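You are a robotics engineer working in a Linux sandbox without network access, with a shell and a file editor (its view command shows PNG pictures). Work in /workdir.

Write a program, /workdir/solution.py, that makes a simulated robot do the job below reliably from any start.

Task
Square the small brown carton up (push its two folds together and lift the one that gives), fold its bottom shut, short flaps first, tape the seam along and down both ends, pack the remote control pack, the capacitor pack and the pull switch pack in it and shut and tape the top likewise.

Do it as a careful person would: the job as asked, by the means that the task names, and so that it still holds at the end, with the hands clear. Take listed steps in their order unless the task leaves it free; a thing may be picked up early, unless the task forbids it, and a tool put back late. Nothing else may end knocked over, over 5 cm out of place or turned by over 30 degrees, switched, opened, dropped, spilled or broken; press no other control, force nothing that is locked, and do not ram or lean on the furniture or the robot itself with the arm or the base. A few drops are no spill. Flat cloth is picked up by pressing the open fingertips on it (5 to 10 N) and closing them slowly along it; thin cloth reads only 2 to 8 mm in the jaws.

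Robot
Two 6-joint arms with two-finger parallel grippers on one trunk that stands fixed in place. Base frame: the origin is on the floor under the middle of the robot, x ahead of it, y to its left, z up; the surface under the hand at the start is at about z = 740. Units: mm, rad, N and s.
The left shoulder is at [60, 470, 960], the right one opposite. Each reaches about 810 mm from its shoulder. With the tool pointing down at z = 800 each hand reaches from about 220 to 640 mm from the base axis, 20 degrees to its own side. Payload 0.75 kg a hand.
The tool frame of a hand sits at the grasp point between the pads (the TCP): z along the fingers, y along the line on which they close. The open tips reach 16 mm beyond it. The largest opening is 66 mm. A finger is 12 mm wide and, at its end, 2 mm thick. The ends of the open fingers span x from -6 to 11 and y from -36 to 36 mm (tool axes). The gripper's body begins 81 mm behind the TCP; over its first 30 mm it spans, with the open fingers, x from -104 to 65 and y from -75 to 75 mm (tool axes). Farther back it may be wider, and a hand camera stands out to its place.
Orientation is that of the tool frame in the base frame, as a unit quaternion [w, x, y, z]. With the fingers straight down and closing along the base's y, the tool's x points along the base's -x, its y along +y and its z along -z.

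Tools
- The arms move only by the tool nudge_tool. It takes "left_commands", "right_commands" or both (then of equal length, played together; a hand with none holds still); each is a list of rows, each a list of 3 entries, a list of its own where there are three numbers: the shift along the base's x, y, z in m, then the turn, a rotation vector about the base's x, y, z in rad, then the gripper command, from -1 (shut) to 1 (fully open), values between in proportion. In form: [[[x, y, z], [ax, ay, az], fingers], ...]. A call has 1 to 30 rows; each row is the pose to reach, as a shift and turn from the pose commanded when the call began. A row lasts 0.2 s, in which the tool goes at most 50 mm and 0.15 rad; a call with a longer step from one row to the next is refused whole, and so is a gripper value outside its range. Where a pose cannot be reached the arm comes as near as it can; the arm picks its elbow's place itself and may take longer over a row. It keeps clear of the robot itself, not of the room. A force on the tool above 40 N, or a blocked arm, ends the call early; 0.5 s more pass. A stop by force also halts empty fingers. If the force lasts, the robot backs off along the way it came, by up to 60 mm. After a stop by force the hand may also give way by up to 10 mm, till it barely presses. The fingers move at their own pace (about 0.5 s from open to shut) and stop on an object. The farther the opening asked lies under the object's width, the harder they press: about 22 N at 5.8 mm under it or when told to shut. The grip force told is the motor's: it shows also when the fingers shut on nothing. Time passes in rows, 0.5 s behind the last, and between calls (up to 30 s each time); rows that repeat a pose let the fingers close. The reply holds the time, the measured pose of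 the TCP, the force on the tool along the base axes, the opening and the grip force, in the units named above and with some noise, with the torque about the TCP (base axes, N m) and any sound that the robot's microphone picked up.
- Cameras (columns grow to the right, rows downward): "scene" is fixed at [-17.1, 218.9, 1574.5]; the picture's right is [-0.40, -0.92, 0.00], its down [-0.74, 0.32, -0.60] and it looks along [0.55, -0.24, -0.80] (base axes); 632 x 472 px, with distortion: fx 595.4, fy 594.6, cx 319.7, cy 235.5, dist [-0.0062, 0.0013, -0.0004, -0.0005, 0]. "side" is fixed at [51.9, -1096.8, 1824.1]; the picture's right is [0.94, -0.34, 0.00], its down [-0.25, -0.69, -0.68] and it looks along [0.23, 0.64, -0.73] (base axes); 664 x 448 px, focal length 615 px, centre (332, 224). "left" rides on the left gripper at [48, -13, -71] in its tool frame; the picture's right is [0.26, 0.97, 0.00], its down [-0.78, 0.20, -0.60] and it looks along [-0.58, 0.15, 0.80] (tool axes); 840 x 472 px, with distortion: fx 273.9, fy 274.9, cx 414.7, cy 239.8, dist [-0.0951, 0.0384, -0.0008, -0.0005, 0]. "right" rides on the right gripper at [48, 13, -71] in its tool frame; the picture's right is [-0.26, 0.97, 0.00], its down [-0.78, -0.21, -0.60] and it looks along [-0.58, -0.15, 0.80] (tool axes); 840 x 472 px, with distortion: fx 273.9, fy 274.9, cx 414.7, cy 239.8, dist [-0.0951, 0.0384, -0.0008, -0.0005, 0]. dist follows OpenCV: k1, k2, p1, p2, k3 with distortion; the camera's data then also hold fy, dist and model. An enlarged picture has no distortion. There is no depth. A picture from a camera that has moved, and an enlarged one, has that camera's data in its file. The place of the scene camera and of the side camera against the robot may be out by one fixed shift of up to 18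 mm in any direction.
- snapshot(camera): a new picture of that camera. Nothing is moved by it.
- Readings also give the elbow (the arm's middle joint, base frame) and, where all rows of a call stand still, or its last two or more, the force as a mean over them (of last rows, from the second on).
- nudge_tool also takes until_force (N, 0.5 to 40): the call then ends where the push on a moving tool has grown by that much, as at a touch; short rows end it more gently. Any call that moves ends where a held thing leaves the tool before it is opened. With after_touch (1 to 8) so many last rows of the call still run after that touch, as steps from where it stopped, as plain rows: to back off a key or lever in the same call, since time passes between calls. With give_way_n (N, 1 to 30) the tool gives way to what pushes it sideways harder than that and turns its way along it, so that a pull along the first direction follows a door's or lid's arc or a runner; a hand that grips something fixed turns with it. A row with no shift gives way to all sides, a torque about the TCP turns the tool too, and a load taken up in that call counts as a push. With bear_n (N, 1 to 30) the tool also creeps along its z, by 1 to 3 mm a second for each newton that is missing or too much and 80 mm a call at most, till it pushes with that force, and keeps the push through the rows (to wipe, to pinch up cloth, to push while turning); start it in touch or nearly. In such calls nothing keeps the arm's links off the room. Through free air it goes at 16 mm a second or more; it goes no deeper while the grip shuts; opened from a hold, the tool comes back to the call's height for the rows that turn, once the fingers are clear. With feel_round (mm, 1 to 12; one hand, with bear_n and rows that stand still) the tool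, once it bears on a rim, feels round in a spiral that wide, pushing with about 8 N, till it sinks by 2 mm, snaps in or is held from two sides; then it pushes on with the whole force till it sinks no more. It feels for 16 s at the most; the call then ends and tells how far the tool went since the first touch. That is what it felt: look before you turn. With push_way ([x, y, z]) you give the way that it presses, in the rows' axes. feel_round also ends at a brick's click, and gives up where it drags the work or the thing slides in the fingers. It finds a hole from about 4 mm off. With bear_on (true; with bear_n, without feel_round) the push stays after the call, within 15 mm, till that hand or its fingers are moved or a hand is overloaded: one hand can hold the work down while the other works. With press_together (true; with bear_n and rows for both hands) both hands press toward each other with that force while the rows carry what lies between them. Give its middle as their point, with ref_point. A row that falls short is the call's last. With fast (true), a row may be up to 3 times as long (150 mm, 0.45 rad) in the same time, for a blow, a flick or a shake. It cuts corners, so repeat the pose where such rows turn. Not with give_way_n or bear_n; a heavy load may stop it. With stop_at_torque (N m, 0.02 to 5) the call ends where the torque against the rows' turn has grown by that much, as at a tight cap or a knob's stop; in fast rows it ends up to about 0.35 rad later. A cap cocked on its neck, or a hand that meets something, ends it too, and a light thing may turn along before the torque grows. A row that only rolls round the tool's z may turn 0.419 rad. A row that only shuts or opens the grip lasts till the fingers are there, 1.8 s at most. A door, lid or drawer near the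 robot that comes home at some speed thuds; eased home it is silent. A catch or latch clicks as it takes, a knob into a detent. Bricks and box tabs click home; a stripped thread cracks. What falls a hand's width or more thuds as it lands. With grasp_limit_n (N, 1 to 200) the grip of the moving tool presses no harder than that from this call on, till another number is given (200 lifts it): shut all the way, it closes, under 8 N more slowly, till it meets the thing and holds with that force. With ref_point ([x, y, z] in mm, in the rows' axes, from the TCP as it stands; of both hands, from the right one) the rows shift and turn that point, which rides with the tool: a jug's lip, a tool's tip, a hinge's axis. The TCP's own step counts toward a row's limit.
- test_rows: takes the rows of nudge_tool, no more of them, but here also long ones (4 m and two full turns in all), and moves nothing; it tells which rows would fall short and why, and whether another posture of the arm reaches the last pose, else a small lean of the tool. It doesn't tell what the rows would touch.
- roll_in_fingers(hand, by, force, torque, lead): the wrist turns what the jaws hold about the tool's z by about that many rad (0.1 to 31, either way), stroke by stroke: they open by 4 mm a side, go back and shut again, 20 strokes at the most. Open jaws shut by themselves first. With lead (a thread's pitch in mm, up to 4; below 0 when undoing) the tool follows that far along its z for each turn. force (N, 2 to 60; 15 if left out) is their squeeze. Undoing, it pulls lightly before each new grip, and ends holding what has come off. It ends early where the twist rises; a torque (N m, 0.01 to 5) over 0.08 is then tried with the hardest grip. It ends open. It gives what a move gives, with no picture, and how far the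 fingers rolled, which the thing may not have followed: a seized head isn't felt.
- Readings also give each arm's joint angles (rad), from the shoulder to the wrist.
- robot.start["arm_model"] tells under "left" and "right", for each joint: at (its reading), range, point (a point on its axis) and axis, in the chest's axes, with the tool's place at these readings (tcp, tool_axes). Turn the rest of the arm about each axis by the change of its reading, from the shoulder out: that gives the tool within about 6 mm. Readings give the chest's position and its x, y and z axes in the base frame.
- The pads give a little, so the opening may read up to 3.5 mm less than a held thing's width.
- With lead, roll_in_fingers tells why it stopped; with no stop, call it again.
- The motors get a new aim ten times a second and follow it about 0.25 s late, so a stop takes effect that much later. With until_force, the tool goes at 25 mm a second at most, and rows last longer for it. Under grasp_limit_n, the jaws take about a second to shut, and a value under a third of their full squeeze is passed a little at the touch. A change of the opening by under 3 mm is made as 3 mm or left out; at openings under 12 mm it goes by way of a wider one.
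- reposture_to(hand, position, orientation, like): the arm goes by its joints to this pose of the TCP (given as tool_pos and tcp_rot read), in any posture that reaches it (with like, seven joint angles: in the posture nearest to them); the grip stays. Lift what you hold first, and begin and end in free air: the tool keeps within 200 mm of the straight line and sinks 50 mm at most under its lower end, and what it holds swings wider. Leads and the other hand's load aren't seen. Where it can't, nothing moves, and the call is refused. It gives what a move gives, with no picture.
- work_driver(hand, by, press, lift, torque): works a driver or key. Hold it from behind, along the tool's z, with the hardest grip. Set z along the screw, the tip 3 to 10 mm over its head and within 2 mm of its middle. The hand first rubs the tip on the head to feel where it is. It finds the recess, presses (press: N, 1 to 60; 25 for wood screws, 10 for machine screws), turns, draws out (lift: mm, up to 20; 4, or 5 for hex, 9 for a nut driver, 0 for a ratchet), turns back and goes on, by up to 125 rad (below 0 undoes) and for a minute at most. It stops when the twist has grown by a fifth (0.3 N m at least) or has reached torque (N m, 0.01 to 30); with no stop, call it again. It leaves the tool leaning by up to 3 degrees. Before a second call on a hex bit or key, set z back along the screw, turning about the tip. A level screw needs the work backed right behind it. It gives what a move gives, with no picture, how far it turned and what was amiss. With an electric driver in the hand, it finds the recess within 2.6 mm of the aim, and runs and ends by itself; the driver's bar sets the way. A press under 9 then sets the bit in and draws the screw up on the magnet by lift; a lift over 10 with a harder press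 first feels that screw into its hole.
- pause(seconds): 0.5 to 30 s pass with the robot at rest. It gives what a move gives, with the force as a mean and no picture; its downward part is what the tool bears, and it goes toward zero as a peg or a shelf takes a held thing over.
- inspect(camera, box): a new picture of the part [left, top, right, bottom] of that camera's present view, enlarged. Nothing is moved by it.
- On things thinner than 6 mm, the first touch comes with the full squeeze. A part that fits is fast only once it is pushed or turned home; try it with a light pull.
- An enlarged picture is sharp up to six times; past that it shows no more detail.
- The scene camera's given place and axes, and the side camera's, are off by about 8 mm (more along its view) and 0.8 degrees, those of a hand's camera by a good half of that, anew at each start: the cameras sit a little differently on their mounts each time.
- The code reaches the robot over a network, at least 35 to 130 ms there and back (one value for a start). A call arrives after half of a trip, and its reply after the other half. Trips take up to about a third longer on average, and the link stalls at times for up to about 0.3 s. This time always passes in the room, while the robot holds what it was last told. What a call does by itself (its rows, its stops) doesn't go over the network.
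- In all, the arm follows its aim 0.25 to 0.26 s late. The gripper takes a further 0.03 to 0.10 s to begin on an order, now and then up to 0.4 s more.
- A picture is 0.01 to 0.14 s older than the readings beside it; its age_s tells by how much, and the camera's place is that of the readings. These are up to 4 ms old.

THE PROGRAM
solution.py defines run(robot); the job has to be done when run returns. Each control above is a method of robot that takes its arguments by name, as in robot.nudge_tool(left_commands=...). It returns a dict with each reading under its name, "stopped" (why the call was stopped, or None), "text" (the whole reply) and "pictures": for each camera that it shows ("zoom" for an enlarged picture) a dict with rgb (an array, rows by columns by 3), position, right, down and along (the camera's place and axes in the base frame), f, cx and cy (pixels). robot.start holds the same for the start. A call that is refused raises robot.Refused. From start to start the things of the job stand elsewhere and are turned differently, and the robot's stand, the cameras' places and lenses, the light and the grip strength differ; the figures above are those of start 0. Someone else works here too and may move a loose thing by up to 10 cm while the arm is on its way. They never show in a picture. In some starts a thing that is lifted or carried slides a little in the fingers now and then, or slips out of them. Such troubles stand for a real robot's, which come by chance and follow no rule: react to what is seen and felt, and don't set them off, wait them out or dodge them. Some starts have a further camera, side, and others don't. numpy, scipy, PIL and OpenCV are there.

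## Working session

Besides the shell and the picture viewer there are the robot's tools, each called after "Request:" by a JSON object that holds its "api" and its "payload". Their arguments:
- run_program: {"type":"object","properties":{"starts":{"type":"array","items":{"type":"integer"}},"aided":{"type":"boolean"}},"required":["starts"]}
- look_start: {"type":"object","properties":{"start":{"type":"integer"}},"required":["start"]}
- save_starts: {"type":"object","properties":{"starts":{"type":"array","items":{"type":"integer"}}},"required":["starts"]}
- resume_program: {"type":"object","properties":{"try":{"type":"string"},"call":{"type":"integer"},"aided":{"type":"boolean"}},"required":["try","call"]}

Start 0 reads:
clock: 0.0
left_tool_pos: [342.2, 83.3, 971.2]
left_tcp_rot: [-0.005, 0.002, 1.0, 0.005]
left_force: [-0.3, 0.6, 0.0]
left_moment: [-0.01, -0.02, 0.02]
left_opening: 65.9
left_gripper_force: 0.1
left_joint angles: [0.939, 0.447, 0.0, 1.236, 0.002, 1.473, 0.934]
left_elbow: [167.9, 321.9, 1204.9]
right_tool_pos: [296.6, -744.0, 1000.9]
right_tcp_rot: [-0.009, 0.002, 1.0, 0.01]
right_force: [0.4, 0.6, 0.4]
right_moment: [0.06, -0.01, -0.01]
right_opening: 65.9
right_gripper_force: 0.1
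right_joint angles: [-0.859, 0.044, 0.0, 1.716, 0.0, 1.41, -0.855]
right_elbow: [108.0, -524.9, 1257.1]
chest position: [-0.1, 0.1, 959.8]
chest axes: [[1.0, 0.0, 0.0], [0.0, 1.0, 0.0], [0.0, 0.0, 1.0]]
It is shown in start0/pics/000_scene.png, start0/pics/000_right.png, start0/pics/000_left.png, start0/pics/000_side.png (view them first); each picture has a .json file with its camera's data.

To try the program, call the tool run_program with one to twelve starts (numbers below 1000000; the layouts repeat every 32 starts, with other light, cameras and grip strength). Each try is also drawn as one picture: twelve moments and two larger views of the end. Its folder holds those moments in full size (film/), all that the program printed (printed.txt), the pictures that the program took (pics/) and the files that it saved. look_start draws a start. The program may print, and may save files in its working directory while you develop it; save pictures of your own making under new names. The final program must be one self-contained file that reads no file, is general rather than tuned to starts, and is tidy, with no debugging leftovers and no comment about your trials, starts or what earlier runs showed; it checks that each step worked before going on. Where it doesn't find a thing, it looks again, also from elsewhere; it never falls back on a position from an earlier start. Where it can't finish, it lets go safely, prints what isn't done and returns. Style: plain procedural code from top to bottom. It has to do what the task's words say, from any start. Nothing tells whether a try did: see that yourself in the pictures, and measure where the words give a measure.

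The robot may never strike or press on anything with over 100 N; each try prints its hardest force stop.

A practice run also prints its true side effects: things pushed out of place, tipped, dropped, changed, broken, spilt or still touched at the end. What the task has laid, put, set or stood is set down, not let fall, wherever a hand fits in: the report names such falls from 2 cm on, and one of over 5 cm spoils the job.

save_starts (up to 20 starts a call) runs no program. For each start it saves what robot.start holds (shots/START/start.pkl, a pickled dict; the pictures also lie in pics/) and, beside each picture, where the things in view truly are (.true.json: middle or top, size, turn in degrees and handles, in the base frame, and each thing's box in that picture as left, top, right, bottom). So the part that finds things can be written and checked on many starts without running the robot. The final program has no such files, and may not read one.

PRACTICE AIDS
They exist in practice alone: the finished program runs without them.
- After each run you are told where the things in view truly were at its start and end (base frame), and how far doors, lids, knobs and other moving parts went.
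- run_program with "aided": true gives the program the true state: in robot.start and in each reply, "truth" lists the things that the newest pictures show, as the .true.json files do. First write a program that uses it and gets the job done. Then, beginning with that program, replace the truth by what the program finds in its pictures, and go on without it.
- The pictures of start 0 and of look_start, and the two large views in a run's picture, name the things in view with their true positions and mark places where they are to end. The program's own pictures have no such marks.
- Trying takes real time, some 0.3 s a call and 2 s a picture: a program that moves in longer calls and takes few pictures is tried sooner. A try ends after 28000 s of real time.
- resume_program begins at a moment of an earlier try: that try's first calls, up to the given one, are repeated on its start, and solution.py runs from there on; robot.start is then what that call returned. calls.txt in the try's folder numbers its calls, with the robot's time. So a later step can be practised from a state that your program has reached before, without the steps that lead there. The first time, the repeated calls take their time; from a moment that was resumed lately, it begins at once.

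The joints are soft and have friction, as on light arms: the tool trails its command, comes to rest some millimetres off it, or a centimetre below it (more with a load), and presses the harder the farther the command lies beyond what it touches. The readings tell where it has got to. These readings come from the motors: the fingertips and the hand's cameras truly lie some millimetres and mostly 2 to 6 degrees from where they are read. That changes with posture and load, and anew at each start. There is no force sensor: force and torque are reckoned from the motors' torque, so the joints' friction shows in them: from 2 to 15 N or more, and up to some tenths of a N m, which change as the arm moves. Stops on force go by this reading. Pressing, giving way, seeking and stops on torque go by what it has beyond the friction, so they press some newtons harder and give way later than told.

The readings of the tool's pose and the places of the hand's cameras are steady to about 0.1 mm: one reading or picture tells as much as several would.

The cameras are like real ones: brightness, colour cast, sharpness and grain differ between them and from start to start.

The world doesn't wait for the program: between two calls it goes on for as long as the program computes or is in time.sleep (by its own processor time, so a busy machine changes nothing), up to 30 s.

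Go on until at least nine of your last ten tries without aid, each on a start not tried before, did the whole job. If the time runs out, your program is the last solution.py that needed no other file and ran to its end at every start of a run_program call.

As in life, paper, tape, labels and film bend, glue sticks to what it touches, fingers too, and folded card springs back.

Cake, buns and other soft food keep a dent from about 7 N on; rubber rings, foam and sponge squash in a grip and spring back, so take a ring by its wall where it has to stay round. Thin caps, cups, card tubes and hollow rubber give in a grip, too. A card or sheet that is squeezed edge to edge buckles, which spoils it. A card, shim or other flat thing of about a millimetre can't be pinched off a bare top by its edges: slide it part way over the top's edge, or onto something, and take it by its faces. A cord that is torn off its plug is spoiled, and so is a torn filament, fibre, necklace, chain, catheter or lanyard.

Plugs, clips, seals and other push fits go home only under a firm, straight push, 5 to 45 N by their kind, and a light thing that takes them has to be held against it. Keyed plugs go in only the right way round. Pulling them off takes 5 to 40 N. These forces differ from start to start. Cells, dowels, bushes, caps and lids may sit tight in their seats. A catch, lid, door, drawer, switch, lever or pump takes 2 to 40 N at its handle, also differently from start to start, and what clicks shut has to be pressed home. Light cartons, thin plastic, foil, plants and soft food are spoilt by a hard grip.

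```bash
cd /workdir; ls -laR . | head -50; cat start0/pics/*.json; nproc; free -g; python3 -c "import cv2, numpy, scipy; print(cv2.__version__, numpy.__version__, scipy.__version__)"; python3 --version
```

```text
.:
total 16
drwxr-xr-x  4 agent agent 4096 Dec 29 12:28 .
drwxr-xr-x 22 root  root  4096 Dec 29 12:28 ..
drwxr-xr-x  2 agent agent 4096 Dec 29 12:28 pics
drwxr-xr-x  3 agent agent 4096 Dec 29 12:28 start0

./pics:
total 8
drwxr-xr-x 2 agent agent 4096 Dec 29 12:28 .
drwxr-xr-x 4 agent agent 4096 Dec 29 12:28 ..

./start0:
total 12
drwxr-xr-x 3 agent agent 4096 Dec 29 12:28 .
drwxr-xr-x 4 agent agent 4096 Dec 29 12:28 ..
drwxr-xr-x 2 agent agent 4096 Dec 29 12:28 pics

./start0/pics:
total 1976
drwxr-xr-x 2 agent agent   4096 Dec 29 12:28 .
drwxr-xr-x 3 agent agent   4096 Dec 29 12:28 ..
-rw-r--r-- 1 agent agent    274 Jan  1  1970 000_left.json
-rw-r--r-- 1 agent agent 524929 Jan  1  1970 000_left.png
-rw-r--r-- 1 agent agent    277 Jan  1  1970 000_right.json
-rw-r--r-- 1 agent agent 459906 Jan  1  1970 000_right.png
-rw-r--r-- 1 agent agent    275 Jan  1  1970 000_scene.json
-rw-r--r-- 1 agent agent 499970 Jan  1  1970 000_scene.png
-rw-r--r-- 1 agent agent    197 Jan  1  1970 000_side.json
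-rw-r--r-- 1 agent agent 502771 Jan  1  1970 000_side.png
{"position": [294.2, 70.1, 1042.4], "right": [-0.2532, 0.9673, 0.0131], "down": [0.7821, 0.1966, 0.5914], "along": [0.5694, 0.1599, -0.8063], "f": 273.9, "cx": 414.7, "cy": 239.8, "fy": 274.9, "dist": [-0.0951, 0.0384, -0.0008, -0.0005, 0], "model": "radial", "age_s": 0.05}{"position": [250.0, -732.6, 1073.1], "right": [0.2584, 0.9659, 0.0159], "down": [0.7858, -0.2197, 0.5782], "along": [0.562, -0.1369, -0.8158], "f": 273.9, "cx": 414.7, "cy": 239.8, "fy": 274.9, "dist": [-0.0951, 0.0384, -0.0008, -0.0005, 0], "model": "radial", "age_s": 0.044}{"position": [-17.1, 218.9, 1574.5], "right": [-0.3975, -0.9176, 0.0], "down": [-0.7369, 0.3192, -0.5959], "along": [0.5468, -0.2369, -0.803], "f": 595.4, "cx": 319.7, "cy": 235.5, "fy": 594.6, "dist": [-0.0062, 0.0013, -0.0004, -0.0005, 0], "model": "radial", "age_s": 0.09}{"position": [51.9, -1096.8, 1824.1], "right": [0.9411, -0.3381, 0.0], "down": [-0.2474, -0.6885, -0.6817], "along": [0.2305, 0.6416, -0.7316], "f": 615.4, "cx": 332.0, "cy": 224.0, "age_s": 0.117}2
               total        used        free      shared  buff/cache   available
Mem:               3           0           3           0           0           3
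Swap:              0           0           0
4.12.0 2.3.5 1.16.1
Python 3.13.15
```

View /workdir/start0/pics/000_scene.png

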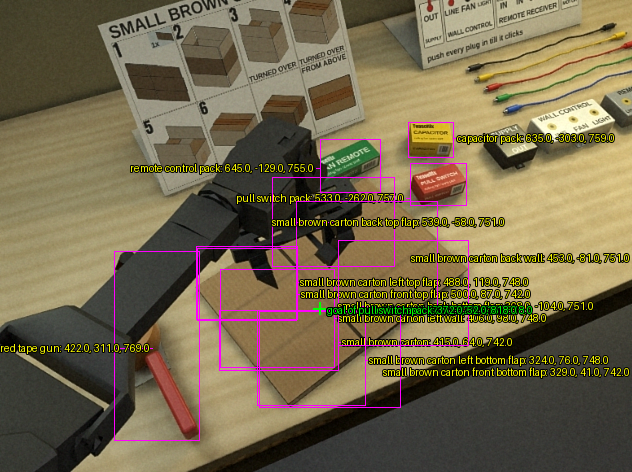

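View /workdir/start0/pics/000_right.png

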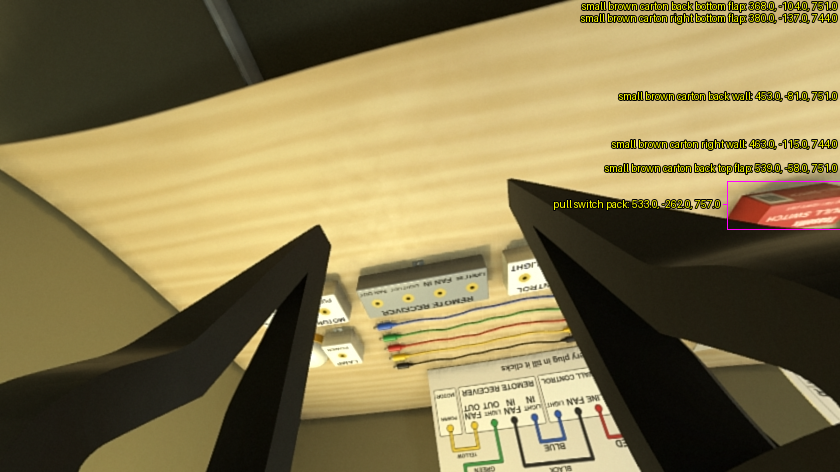

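View /workdir/start0/pics/000_left.png

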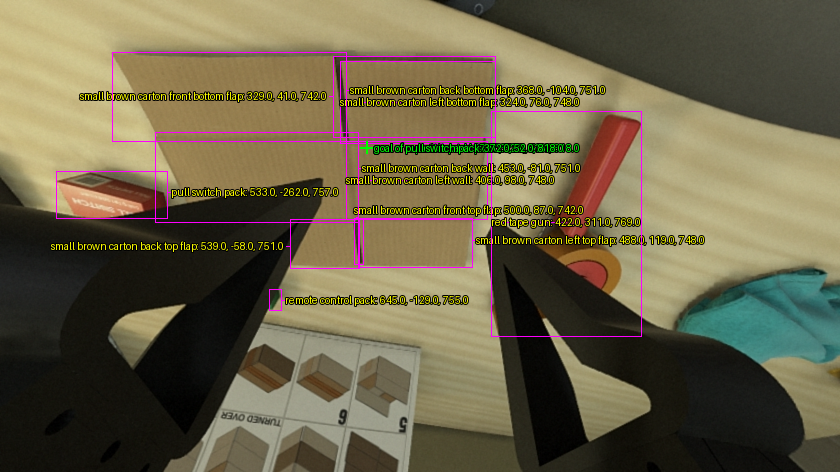

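View /workdir/start0/pics/000_side.png

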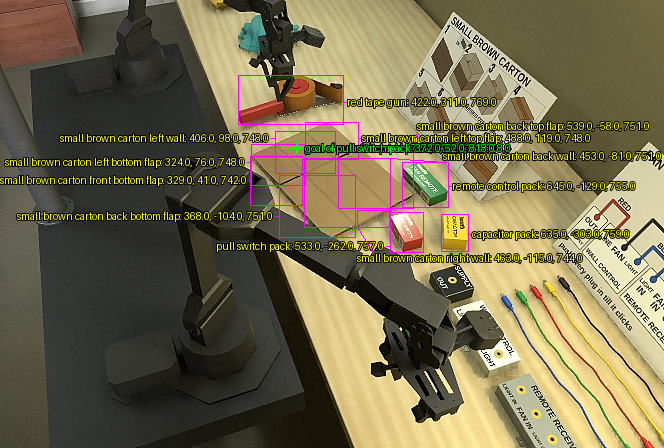

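Request:
{"api": "save_starts", "payload": {"starts": [0,1,2,3,4,5,6,7,8,9,10,11,12,13,14,15]}}

```text
shots/0: start.pkl, pics/000_scene.true.json, pics/000_right.true.json, pics/000_left.true.json, pics/000_side.true.json
shots/1: start.pkl, pics/000_scene.true.json, pics/000_right.true.json, pics/000_left.true.json, pics/000_side.true.json
shots/2: start.pkl, pics/000_scene.true.json, pics/000_right.true.json, pics/000_left.true.json, pics/000_side.true.json
shots/3: start.pkl, pics/000_scene.true.json, pics/000_right.true.json, pics/000_left.true.json, pics/000_side.true.json
shots/4: start.pkl, pics/000_scene.true.json, pics/000_right.true.json, pics/000_left.true.json, pics/000_side.true.json
shots/5: start.pkl, pics/000_scene.true.json, pics/000_right.true.json, pics/000_left.true.json, pics/000_side.true.json
shots/6: start.pkl, pics/000_scene.true.json, pics/000_right.true.json, pics/000_left.true.json, pics/000_side.true.json
shots/7: start.pkl, pics/000_scene.true.json, pics/000_right.true.json, pics/000_left.true.json, pics/000_side.true.json
shots/8: start.pkl, pics/000_scene.true.json, pics/000_right.true.json, pics/000_left.true.json, pics/000_side.true.json
shots/9: start.pkl, pics/000_scene.true.json, pics/000_right.true.json, pics/000_left.true.json, pics/000_side.true.json
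shots/10: start.pkl, pics/000_scene.true.json, pics/000_right.true.json, pics/000_left.true.json, pics/000_side.true.json
shots/11: start.pkl, pics/000_scene.true.json, pics/000_right.true.json, pics/000_left.true.json, pics/000_side.true.json
shots/12: start.pkl, pics/000_scene.true.json, pics/000_right.true.json, pics/000_left.true.json, pics/000_side.true.json
shots/13: start.pkl, pics/000_scene.true.json, pics/000_right.true.json, pics/000_left.true.json, pics/000_side.true.json
shots/14: start.pkl, pics/000_scene.true.json, pics/000_right.true.json, pics/000_left.true.json, pics/000_side.true.json
shots/15: start.pkl, pics/000_scene.true.json, pics/000_right.true.json, pics/000_left.true.json, pics/000_side.true.json
```

```bash
cd /workdir; ls -R shots/0; cat shots/0/pics/000_scene.true.json; python3 -c "
import pickle
d=pickle.load(open('shots/0/start.pkl','rb'))
for k,v in d.items():
    if k=='pictures':
        for c,p in v.items(): print(c,{a:(b if a!='rgb' else b.shape) for a,b in p.items()})
    else: print(k, v)
"
```

```text
shots/0:
pics
start.pkl

shots/0/pics:
000_left.json
000_left.png
000_left.true.json
000_right.json
000_right.png
000_right.true.json
000_scene.json
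000_scene.png
000_scene.true.json
000_side.json
000_side.png
000_side.true.json
{"time_s": 0.0, "things": [{"name": "small brown carton", "centre": [415.0, 64.0, 742.0], "size": [220.0, 101.0, 4.0], "yaw": -75.0, "tilt": 0, "foot_top_z": [740.0, 743.0], "box": [219, 310, 338, 370]}, {"name": "remote control pack", "centre": [645.0, -129.0, 755.0], "size": [125.0, 50.0, 30.0], "yaw": -82.0, "tilt": 0, "foot_top_z": [740.0, 770.0], "box": [320, 139, 380, 192]}, {"name": "small brown carton inside", "top": [372.0, 52.0, 818.0], "size": [208.0, 138.0], "yaw": -75.0}, {"name": "capacitor pack", "centre": [635.0, -303.0, 759.0], "size": [75.0, 52.0, 38.0], "yaw": -115.0, "tilt": 0, "foot_top_z": [740.0, 778.0], "box": [408, 122, 453, 157]}, {"name": "pull switch pack", "centre": [533.0, -262.0, 757.0], "size": [85.0, 46.0, 34.0], "yaw": -92.0, "tilt": 0, "foot_top_z": [740.0, 774.0], "box": [410, 163, 466, 205]}, {"name": "small brown carton left bottom flap", "centre": [324.0, 76.0, 748.0], "handles": [[301.0, 45.0, 749.0]], "moves": "turns", "axis": [0.26, -0.97, 0.03], "pivot": [360.0, 85.0, 748.0], "now": 0.0, "shut_open": [90.0, 0.0], "box": [257, 310, 365, 405]}, {"name": "small brown carton left wall", "centre": [406.0, 98.0, 748.0], "moves": "turns", "axis": [-0.97, -0.26, 0.0], "pivot": [425.0, 25.0, 749.0], "now": 2.0, "shut_open": [90.0, 0.0], "box": [220, 269, 334, 367]}, {"name": "small brown carton front bottom flap", "centre": [329.0, 41.0, 742.0], "handles": [[291.0, 67.0, 742.0]], "moves": "turns", "axis": [-0.26, 0.97, 0.0], "pivot": [366.0, 51.0, 742.0], "now": 0.0, "shut_open": [90.0, 0.0], "box": [259, 311, 400, 407]}, {"name": "small brown carton left top flap", "centre": [488.0, 119.0, 748.0], "handles": [[516.0, 127.0, 748.0]], "moves": "turns", "axis":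 [-0.26, 0.97, -0.03], "pivot": [451.0, 110.0, 748.0], "now": 0.0, "shut_open": [90.0, 0.0], "box": [197, 248, 296, 320]}, {"name": "small brown carton front top flap", "centre": [500.0, 87.0, 742.0], "handles": [[529.0, 94.0, 742.0]], "moves": "turns", "axis": [0.26, -0.97, 0.0], "pivot": [464.0, 77.0, 742.0], "now": 0.0, "shut_open": [90.0, 0.0], "box": [196, 246, 297, 319]}, {"name": "small brown carton back bottom flap", "centre": [368.0, -104.0, 751.0], "handles": [[348.0, -146.0, 751.0]], "moves": "turns", "axis": [0.26, -0.97, 0.0], "pivot": [404.0, -94.0, 751.0], "now": 0.0, "shut_open": [90.0, 0.0], "box": [338, 240, 468, 345]}, {"name": "small brown carton back wall", "centre": [453.0, -81.0, 751.0], "moves": "turns", "axis": [-0.97, -0.26, 0.0], "pivot": [482.0, -187.0, 749.0], "now": 178.0, "shut_open": [90.0, 0.0], "box": [296, 201, 437, 311]}, {"name": "small brown carton right bottom flap", "centre": [380.0, -137.0, 744.0], "handles": [[345.0, -122.0, 744.0]], "moves": "turns", "axis": [-0.26, 0.97, -0.03], "pivot": [417.0, -127.0, 744.0], "now": -0.0, "shut_open": [90.0, 0.0]}, {"name": "small brown carton right wall", "centre": [463.0, -115.0, 744.0], "moves": "turns", "axis": [-0.97, -0.26, 0.0], "pivot": [443.0, -43.0, 743.0], "now": 2.0, "shut_open": [90.0, 0.0]}, {"name": "red tape gun", "centre": [422.0, 311.0, 769.0], "size": [307.0, 125.0, 58.0], "yaw": 9.0, "tilt": 0, "foot_top_z": [740.0, 798.0], "handles": [[332.0, 280.0, 769.0]], "box": [114, 251, 199, 440]}, {"name": "small brown carton back top flap", "centre": [539.0, -58.0, 751.0], "handles": [[568.0, -51.0, 751.0]], "moves": "turns", "axis": [-0.26, 0.97, 0.0], "pivot": [502.0, -68.0, 751.0], "now": 0.0, "shut_open": [90.0, 0.0], "box": [272, 177, 394, 266]}]}stopped None
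text clock: 0.0
left_tool_pos: [342.2, 83.3, 971.2]
left_tcp_rot: [-0.005, 0.002, 1.0, 0.005]
left_force: [-0.3, 0.6, 0.0]
left_moment: [-0.01, -0.02, 0.02]
left_opening: 65.9
left_gripper_force: 0.1
left_joint angles: [0.939, 0.447, 0.0, 1.236, 0.002, 1.473, 0.934]
left_elbow: [167.9, 321.9, 1204.9]
right_tool_pos: [296.6, -744.0, 1000.9]
right_tcp_rot: [-0.009, 0.002, 1.0, 0.01]
right_force: [0.4, 0.6, 0.4]
right_moment: [0.06, -0.01, -0.01]
right_opening: 65.9
right_gripper_force: 0.1
right_joint angles: [-0.859, 0.044, 0.0, 1.716, 0.0, 1.41, -0.855]
right_elbow: [108.0, -524.9, 1257.1]
chest position: [-0.1, 0.1, 959.8]
chest axes: [[1.0, 0.0, 0.0], [0.0, 1.0, 0.0], [0.0, 0.0, 1.0]]
clock 0.0
left_tool_pos [342.2, 83.3, 971.2]
left_tcp_rot [-0.005, 0.002, 1.0, 0.005]
left_force [-0.3, 0.6, 0.0]
left_moment [-0.01, -0.02, 0.02]
left_opening 65.9
left_gripper_force 0.1
left_joint angles [0.939, 0.447, 0.0, 1.236, 0.002, 1.473, 0.934]
left_elbow [167.9, 321.9, 1204.9]
right_tool_pos [296.6, -744.0, 1000.9]
right_tcp_rot [-0.009, 0.002, 1.0, 0.01]
right_force [0.4, 0.6, 0.4]
right_moment [0.06, -0.01, -0.01]
right_opening 65.9
right_gripper_force 0.1
right_joint angles [-0.859, 0.044, 0.0, 1.716, 0.0, 1.41, -0.855]
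right_elbow [108.0, -524.9, 1257.1]
chest position [-0.1, 0.1, 959.8]
chest axes [[1.0, 0.0, 0.0], [0.0, 1.0, 0.0], [0.0, 0.0, 1.0]]
scene {'position': array([ -17.1,  218.9, 1574.5]), 'right': array([-0.3975, -0.9176,  0.    ]), 'down': array([-0.7369,  0.3192, -0.5959]), 'along': array([ 0.5468, -0.2369, -0.803 ]), 'f': 595.4, 'cx': 319.7, 'cy': 235.5, 'fy': 594.6, 'dist': array([-0.0062,  0.0013, -0.0004, -0.0005,  0.    ]), 'model': 'radial', 'age_s': 0.09, 'rgb': (472, 632, 3)}
right {'position': array([ 250. , -732.6, 1073.1]), 'right': array([0.2584, 0.9659, 0.0159]), 'down': array([ 0.7858, -0.2197,  0.5782]), 'along': array([ 0.562 , -0.1369, -0.8158]), 'f': 273.9, 'cx': 414.7, 'cy': 239.8, 'fy': 274.9, 'dist': array([-0.0951,  0.0384, -0.0008, -0.0005,  0.    ]), 'model': 'radial', 'age_s': 0.044, 'rgb': (472, 840, 3)}
left {'position': array([ 294.2,   70.1, 1042.4]), 'right': array([-0.2532,  0.9673,  0.0131]), 'down': array([0.7821, 0.1966, 0.5914]), 'along': array([ 0.5694,  0.1599, -0.8063]), 'f': 273.9, 'cx': 414.7, 'cy': 239.8, 'fy': 274.9, 'dist': array([-0.0951,  0.0384, -0.0008, -0.0005,  0.    ]), 'model': 'radial', 'age_s': 0.05, 'rgb': (472, 840, 3)}
side {'position': array([   51.9, -1096.8,  1824.1]), 'right': array([ 0.9411, -0.3381,  0.    ]), 'down': array([-0.2474, -0.6885, -0.6817]), 'along': array([ 0.2305,  0.6416, -0.7316]), 'f': 615.4, 'cx': 332.0, 'cy': 224.0, 'age_s': 0.117, 'rgb': (448, 664, 3)}
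arm_model {'left': {'at': [0.93969, 0.44715, 0.0, 1.23587, 0.00227, 1.47358, 0.93427], 'range': [[-3.05433, 3.05433], [-1.81514, 1.22173], [0.0, 0.0], [0.03491, 3.10669], [-3.05433, 3.05433], [-1.8326, 2.19911], [-3.05433, 3.05433]], 'point': [[60.0, 470.0, -48.1], [60.0, 470.0, 0.0], [60.0, 470.0, 0.0], [168.2, 321.9, 244.7], [285.5, 161.4, 222.3], [344.1, 81.2, 211.1], [343.0, 82.4, 106.4]], 'axis': [[0.0, 0.0, -1.0], [0.8074, 0.59, 0.0], [0.0, 0.0, 0.0], [0.8074, 0.59, 0.0], [-0.5863, 0.8023, 0.1121], [0.8072, 0.5902, -0.0022], [0.0107, -0.0109, 0.9999]], 'slides': [False, False, False, False, False, False, False], 'tcp': [342.1, 83.4, 11.4], 'tool_axes': [[-0.9999, 0.0043, 0.0099], [0.0044, 0.9999, 0.0109], [-0.0099, 0.0109, -0.9999]]}, 'right': {'at': [-0.85853, 0.04451, 0.0, 1.71496, -0.00017, 1.4104, -0.85521], 'range': [[-3.05433, 3.05433], [-1.81514, 1.22173], [0.0, 0.0], [0.03491, 3.10669], [-3.05433, 3.05433], [-1.8326, 2.19911], [-3.05433, 3.05433]], 'point': [[60.0, -470.0, -48.0], [60.0, -470.0, 0.0], [60.0, -470.0, 0.0], [107.6, -525.1, 297.1], [236.0, -673.8, 259.5], [300.2, -748.2, 240.8], [298.2, -745.9, 136.1]], 'axis': [[0.0, 0.0, 1.0], [0.7569, 0.6536, 0.0], [0.0, 0.0, 0.0], [0.7569, 0.6536, 0.0], [0.642, -0.7434, -0.1876], [0.7569, 0.6536, -0.0002], [-0.0187, 0.0213, -0.9996]], 'slides': [False, False, False, False, False, False, False], 'tcp': [296.5, -743.9, 41.1], 'tool_axes': [[-0.9998, 0.0038, 0.018], [0.0042, 0.9998, 0.0213], [-0.0179, 0.0213, -0.9996]]}}
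```

Request:
{"api": "save_starts", "payload": {"starts": [16,17,18,19,20,21,22,23,24,25,26,27,28,29,30,31]}}

```text
shots/16: start.pkl, pics/000_scene.true.json, pics/000_right.true.json, pics/000_left.true.json, pics/000_side.true.json
shots/17: start.pkl, pics/000_scene.true.json, pics/000_right.true.json, pics/000_left.true.json, pics/000_side.true.json
shots/18: start.pkl, pics/000_scene.true.json, pics/000_right.true.json, pics/000_left.true.json, pics/000_side.true.json
shots/19: start.pkl, pics/000_scene.true.json, pics/000_right.true.json, pics/000_left.true.json, pics/000_side.true.json
shots/20: start.pkl, pics/000_scene.true.json, pics/000_right.true.json, pics/000_left.true.json, pics/000_side.true.json
shots/21: start.pkl, pics/000_scene.true.json, pics/000_right.true.json, pics/000_left.true.json, pics/000_side.true.json
shots/22: start.pkl, pics/000_scene.true.json, pics/000_right.true.json, pics/000_left.true.json, pics/000_side.true.json
shots/23: start.pkl, pics/000_scene.true.json, pics/000_right.true.json, pics/000_left.true.json, pics/000_side.true.json
shots/24: start.pkl, pics/000_scene.true.json, pics/000_right.true.json, pics/000_left.true.json, pics/000_side.true.json
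shots/25: start.pkl, pics/000_scene.true.json, pics/000_right.true.json, pics/000_left.true.json, pics/000_side.true.json
shots/26: start.pkl, pics/000_scene.true.json, pics/000_right.true.json, pics/000_left.true.json, pics/000_side.true.json
shots/27: start.pkl, pics/000_scene.true.json, pics/000_right.true.json, pics/000_left.true.json, pics/000_side.true.json
shots/28: start.pkl, pics/000_scene.true.json, pics/000_right.true.json, pics/000_left.true.json, pics/000_side.true.json
shots/29: start.pkl, pics/000_scene.true.json, pics/000_right.true.json, pics/000_left.true.json, pics/000_side.true.json
shots/30: start.pkl, pics/000_scene.true.json, pics/000_right.true.json, pics/000_left.true.json, pics/000_side.true.json
shots/31: start.pkl, pics/000_scene.true.json, pics/000_right.true.json, pics/000_left.true.json, pics/000_side.true.json
```

```bash
cd /workdir; mkdir -p tools view; cat > tools/summ.py <<'E'
import pickle, json, glob, numpy as np, cv2
for s in range(32):
    d=pickle.load(open(f'shots/{s}/start.pkl','rb'))
    T={}
    for f in glob.glob(f'shots/{s}/pics/*.true.json'):
        for t in json.load(open(f))['things']: T[t['name']]=t
    def g(n):
        t=T.get(n)
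        if not t: return 'none'
        return f"{[int(x) for x in t.get('centre',t.get('top'))]} y{int(t['yaw'])} {[int(x) for x in t['size']]}"
    print(s,list(d['pictures']),'L',d['left_tool_pos'],'R',d['right_tool_pos'], 'scene', d['pictures']['scene']['position'])
    print('   carton',g('small brown carton'),'gun',g('red tape gun'))
    print('   rem',g('remote control pack'),'cap',g('capacitor pack'),'pull',g('pull switch pack'))
ims=[]
for s in range(32):
    d=pickle.load(open(f'shots/{s}/start.pkl','rb'))
    im=cv2.resize(d['pictures']['scene']['rgb'][:,:,::-1],(474,354),interpolation=cv2.INTER_AREA).copy()
    cv2.putText(im,str(s),(5,25),0,0.8,(0,255,255),2)
    ims.append(im)
for k in range(2):
    cv2.imwrite(f'view/scenes{k}.png',np.vstack([np.hstack(ims[k*16+r*4:k*16+r*4+4]) for r in range(4)]))
E
python3 tools/summ.py
```

```text
0 ['scene', 'right', 'left', 'side'] L [342.2, 83.3, 971.2] R [296.6, -744.0, 1000.9] scene [ -17.1  218.9 1574.5]
   carton [415, 64, 742] y-75 [220, 101, 4] gun [422, 311, 769] y9 [307, 125, 58]
   rem [645, -129, 755] y-82 [125, 50, 30] cap [635, -303, 759] y-115 [75, 52, 38] pull [533, -262, 757] y-92 [85, 46, 34]
1 ['scene', 'right', 'left', 'side'] L [286.5, 33.5, 1035.8] R [354.7, -219.5, 1067.6] scene [ 371.6  497.1 1548.1]
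   carton [330, 6, 742] y-69 [220, 101, 4] gun [406, 301, 769] y13 [307, 125, 58]
   rem [558, -69, 755] y-88 [125, 50, 30] cap [569, -229, 759] y-74 [75, 52, 38] pull [455, -309, 757] y-99 [85, 46, 34]
2 ['scene', 'right', 'left', 'side'] L [347.6, 56.7, 1034.1] R [374.6, -252.0, 1070.8] scene [ 242.8 -132.  1696.6]
   carton none gun [404, 278, 769] y25 [307, 125, 58]
   rem [560, -170, 755] y-112 [125, 50, 30] cap [584, -300, 759] y-99 [75, 52, 38] pull [496, -300, 757] y-83 [85, 46, 34]
3 ['scene', 'right', 'left', 'side'] L [339.8, 93.5, 972.8] R [348.7, -230.3, 1074.9] scene [ 277.1  550.2 1428.6]
   carton [393, 56, 742] y-94 [220, 101, 4] gun [452, 317, 769] y-1 [307, 125, 58]
   rem [608, -99, 755] y-98 [125, 50, 30] cap [630, -277, 759] y-101 [75, 52, 38] pull [512, -262, 757] y-91 [85, 46, 34]
4 ['scene', 'right', 'left', 'side'] L [330.6, 124.1, 1021.9] R [267.9, -106.7, 1059.6] scene [ 329.8 -608.4 1520.6]
   carton [413, 74, 742] y-87 [220, 101, 4] gun [409, 312, 769] y16 [307, 125, 58]
   rem [602, -57, 755] y-100 [125, 50, 30] cap [609, -261, 759] y-67 [75, 52, 38] pull [466, -301, 757] y-80 [85, 46, 34]
5 ['scene', 'right', 'left', 'side'] L [329.4, 127.6, 1023.8] R [328.4, -130.2, 1009.6] scene [ -55.4 -647.2 1837.8]
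   carton [325, 88, 742] y-89 [220, 101, 4] gun [336, 307, 769] y7 [307, 125, 58]
   rem [506, -50, 755] y-89 [125, 50, 30] cap [541, -272, 759] y-97 [75, 52, 38] pull [444, -271, 757] y-91 [85, 46, 34]
6 ['scene', 'right', 'left', 'side'] L [389.3, 146.4, 945.6] R [376.3, -179.5, 993.4] scene [ 296.4  592.1 1431.1]
   carton [320, 8, 742] y-109 [220, 101, 4] gun [356, 355, 769] y2 [307, 125, 58]
   rem [526, -18, 755] y-98 [125, 50, 30] cap [533, -184, 759] y-85 [75, 52, 38] pull [440, -215, 757] y-111 [85, 46, 34]
7 ['scene', 'right', 'left', 'side'] L [369.2, 194.5, 977.9] R [338.3, -99.2, 1017.8] scene [ 143.9  643.  1387.3]
   carton [332, 122, 742] y-79 [220, 101, 4] gun none
   rem [564, 16, 755] y-88 [125, 50, 30] cap [598, -169, 759] y-100 [75, 52, 38] pull [490, -164, 757] y-102 [85, 46, 34]
8 ['scene', 'right', 'left', 'side'] L [326.3, 134.6, 1015.0] R [443.8, -288.3, 1016.9] scene [-125.1  365.  1790. ]
   carton [417, 63, 742] y-98 [220, 101, 4] gun [424, 331, 769] y0 [307, 125, 58]
   rem [571, -67, 755] y-87 [125, 50, 30] cap [565, -237, 759] y-79 [75, 52, 38] pull [446, -291, 757] y-82 [85, 46, 34]
9 ['scene', 'right', 'left', 'side'] L [336.0, 106.3, 979.4] R [394.5, -212.8, 973.8] scene [ 107.2 -444.3 1542.1]
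   carton none gun [401, 352, 769] y18 [307, 125, 58]
   rem [562, -74, 755] y-103 [125, 50, 30] cap [568, -217, 759] y-89 [75, 52, 38] pull [481, -212, 757] y-90 [85, 46, 34]
10 ['scene', 'right', 'left', 'side'] L [371.6, 190.4, 1020.5] R [274.9, -86.3, 1051.8] scene [ 435.6  737.2 1353.3]
   carton [329, 128, 742] y-81 [220, 101, 4] gun [402, 418, 769] y19 [307, 125, 58]
   rem [557, 46, 755] y-95 [125, 50, 30] cap [559, -139, 759] y-79 [75, 52, 38] pull [468, -195, 757] y-74 [85, 46, 34]
11 ['scene', 'right', 'left', 'side'] L [459.6, 370.2, 1022.8] R [374.8, -649.3, 1027.6] scene [ 859.2  554.3 1372.5]
   carton [413, 215, 742] y-91 [220, 101, 4] gun [456, 459, 769] y9 [307, 125, 58]
   rem [607, 70, 755] y-99 [125, 50, 30] cap [608, -130, 759] y-96 [75, 52, 38] pull [509, -156, 757] y-96 [85, 46, 34]
12 ['scene', 'right', 'left', 'side'] L [331.3, 123.3, 1046.4] R [377.2, -177.6, 1006.6] scene [ 267.3  598.7 1463.7]
   carton [414, 132, 742] y-106 [220, 101, 4] gun none
   rem [558, -71, 755] y-90 [125, 50, 30] cap [596, -249, 759] y-61 [75, 52, 38] pull [483, -245, 757] y-115 [85, 46, 34]
13 ['scene', 'right', 'left', 'side'] L [280.7, 66.2, 1062.6] R [388.3, -242.4, 1048.7] scene [ 319.9 -670.  1435.9]
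   carton [429, 34, 742] y-107 [220, 101, 4] gun [418, 262, 769] y5 [307, 125, 58]
   rem [582, -145, 755] y-66 [125, 50, 30] cap [600, -299, 759] y-84 [75, 52, 38] pull [522, -299, 757] y-90 [85, 46, 34]
14 ['scene', 'right', 'left', 'side'] L [404.4, 237.0, 1022.8] R [383.9, -161.4, 986.4] scene [ 108.9 -442.  1562.4]
   carton none gun [354, 345, 769] y0 [307, 125, 58]
   rem [494, -55, 755] y-92 [125, 50, 30] cap [550, -231, 759] y-118 [75, 52, 38] pull [453, -231, 757] y-88 [85, 46, 34]
15 ['scene', 'right', 'left', 'side'] L [339.1, 96.7, 999.7] R [343.8, -289.4, 1027.1] scene [ 774.1 -580.3 1458.9]
   carton none gun [420, 268, 769] y14 [307, 125, 58]
   rem [569, -154, 755] y-94 [125, 50, 30] cap [589, -354, 759] y-107 [75, 52, 38] pull [507, -351, 757] y-84 [85, 46, 34]
16 ['scene', 'right', 'left', 'side'] L [320.1, 149.2, 1059.6] R [273.5, -91.1, 1063.0] scene [ 173.8 -642.5 1350.9]
   carton [346, 141, 742] y-90 [220, 101, 4] gun none
   rem [588, 17, 755] y-82 [125, 50, 30] cap [578, -189, 759] y-88 [75, 52, 38] pull [507, -141, 757] y-91 [85, 46, 34]
17 ['scene', 'right', 'left', 'side'] L [322.6, 144.2, 1063.1] R [335.7, -705.7, 1061.4] scene [-163.9 -826.8 1937.7]
   carton none gun [421, 384, 769] y14 [307, 125, 58]
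   rem [599, -56, 755] y-77 [125, 50, 30] cap [602, -240, 759] y-60 [75, 52, 38] pull [476, -211, 757] y-94 [85, 46, 34]
18 ['scene', 'right', 'left', 'side'] L [327.2, 133.3, 1039.8] R [316.5, -156.2, 1069.2] scene [ 118.   751.5 1701.7]
   carton [389, 55, 742] y-90 [220, 101, 4] gun [442, 330, 769] y22 [307, 125, 58]
   rem [618, -110, 755] y-73 [125, 50, 30] cap [628, -284, 759] y-92 [75, 52, 38] pull [560, -266, 757] y-87 [85, 46, 34]
19 ['scene', 'right', 'left', 'side'] L [321.8, 145.1, 1010.4] R [374.7, -182.8, 996.3] scene [ 204.3  595.9 1303.2]
   carton [432, 70, 742] y-120 [220, 101, 4] gun [452, 322, 769] y-5 [307, 125, 58]
   rem [653, -92, 755] y-109 [125, 50, 30] cap [623, -253, 759] y-83 [75, 52, 38] pull [515, -290, 757] y-105 [85, 46, 34]
20 ['scene', 'right', 'left', 'side'] L [362.2, 279.8, 1057.9] R [375.8, -649.6, 1057.2] scene [ -73.4 -940.4 1887.2]
   carton none gun [468, 455, 769] y10 [307, 125, 58]
   rem [623, 60, 755] y-91 [125, 50, 30] cap [623, -115, 759] y-88 [75, 52, 38] pull [533, -125, 757] y-91 [85, 46, 34]
21 ['scene', 'right', 'left', 'side'] L [384.6, 160.1, 969.5] R [326.3, -135.8, 1059.3] scene [ 242.9  624.2 1369.9]
   carton [396, 124, 742] y-98 [220, 101, 4] gun [468, 365, 769] y16 [307, 125, 58]
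   rem [629, -77, 755] y-84 [125, 50, 30] cap [625, -253, 759] y-76 [75, 52, 38] pull [506, -250, 757] y-81 [85, 46, 34]
22 ['scene', 'right', 'left', 'side'] L [316.1, 158.1, 1024.4] R [320.2, -149.4, 1051.0] scene [ 207.9 -606.9 1437.6]
   carton none gun [421, 362, 769] y18 [307, 125, 58]
   rem [583, -15, 755] y-80 [125, 50, 30] cap [584, -211, 759] y-82 [75, 52, 38] pull [470, -260, 757] y-70 [85, 46, 34]
23 ['scene', 'right', 'left', 'side'] L [345.4, 68.4, 1022.7] R [344.6, -236.3, 1068.0] scene [ 795.   356.9 1373.1]
   carton [420, 36, 742] y-103 [220, 101, 4] gun [435, 244, 769] y-2 [307, 125, 58]
   rem [575, -154, 755] y-91 [125, 50, 30] cap [573, -318, 759] y-89 [75, 52, 38] pull [469, -361, 757] y-107 [85, 46, 34]
24 ['scene', 'right', 'left', 'side'] L [327.4, 131.8, 1055.2] R [276.3, -83.4, 1065.6] scene [ 192.2  657.7 1318. ]
   carton [378, 115, 742] y-90 [220, 101, 4] gun none
   rem [573, -40, 755] y-91 [125, 50, 30] cap [573, -215, 759] y-88 [75, 52, 38] pull [483, -225, 757] y-91 [85, 46, 34]
25 ['scene', 'right', 'left', 'side'] L [388.7, 149.5, 946.5] R [325.4, -137.1, 1046.0] scene [ 217.   488.4 1525. ]
   carton [378, 115, 742] y-90 [220, 101, 4] gun [418, 355, 769] y10 [307, 125, 58]
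   rem [573, -40, 755] y-91 [125, 50, 30] cap [573, -215, 759] y-88 [75, 52, 38] pull [483, -225, 757] y-91 [85, 46, 34]
26 ['scene', 'right', 'left', 'side'] L [379.3, 173.2, 996.0] R [335.5, -109.1, 1005.5] scene [ 263.5  678.5 1305.5]
   carton [378, 115, 742] y-90 [220, 101, 4] gun none
   rem [573, -40, 755] y-91 [125, 50, 30] cap [573, -215, 759] y-88 [75, 52, 38] pull [483, -225, 757] y-91 [85, 46, 34]
27 ['scene', 'right', 'left', 'side'] L [320.7, 148.2, 1015.1] R [336.0, -106.8, 988.1] scene [ 117.3  822.1 1670. ]
   carton [378, 115, 742] y-90 [220, 101, 4] gun [418, 355, 769] y10 [307, 125, 58]
   rem [573, -40, 755] y-91 [125, 50, 30] cap [573, -215, 759] y-88 [75, 52, 38] pull [483, -225, 757] y-91 [85, 46, 34]
28 ['scene', 'right', 'left', 'side'] L [377.9, 174.8, 1003.6] R [315.3, -159.0, 1043.8] scene [ 773.1 -378.8 1510.6]
   carton none gun [418, 355, 769] y10 [307, 125, 58]
   rem [573, -40, 755] y-91 [125, 50, 30] cap [573, -215, 759] y-88 [75, 52, 38] pull [483, -225, 757] y-91 [85, 46, 34]
29 ['scene', 'right', 'left', 'side'] L [364.8, 202.5, 995.4] R [274.2, -87.5, 1063.0] scene [ 282.1  684.5 1298.4]
   carton [378, 115, 742] y-90 [220, 101, 4] gun [418, 355, 769] y10 [307, 125, 58]
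   rem [573, -40, 755] y-91 [125, 50, 30] cap [573, -215, 759] y-88 [75, 52, 38] pull [483, -225, 757] y-91 [85, 46, 34]
30 ['scene', 'right', 'left', 'side'] L [326.9, 132.8, 1043.5] R [332.8, -710.0, 1058.0] scene [-264.  -840.9 1914.5]
   carton none gun [418, 355, 769] y10 [307, 125, 58]
   rem [573, -40, 755] y-91 [125, 50, 30] cap [573, -215, 759] y-88 [75, 52, 38] pull [483, -225, 757] y-91 [85, 46, 34]
31 ['scene', 'right', 'left', 'side'] L [369.7, 193.0, 1000.4] R [322.2, -143.1, 1034.7] scene [  58.2  340.6 1571.2]
   carton [378, 115, 742] y-90 [220, 101, 4] gun [418, 355, 769] y10 [307, 125, 58]
   rem [573, -40, 755] y-91 [125, 50, 30] cap [573, -215, 759] y-88 [75, 52, 38] pull [483, -225, 757] y-91 [85, 46, 34]
```

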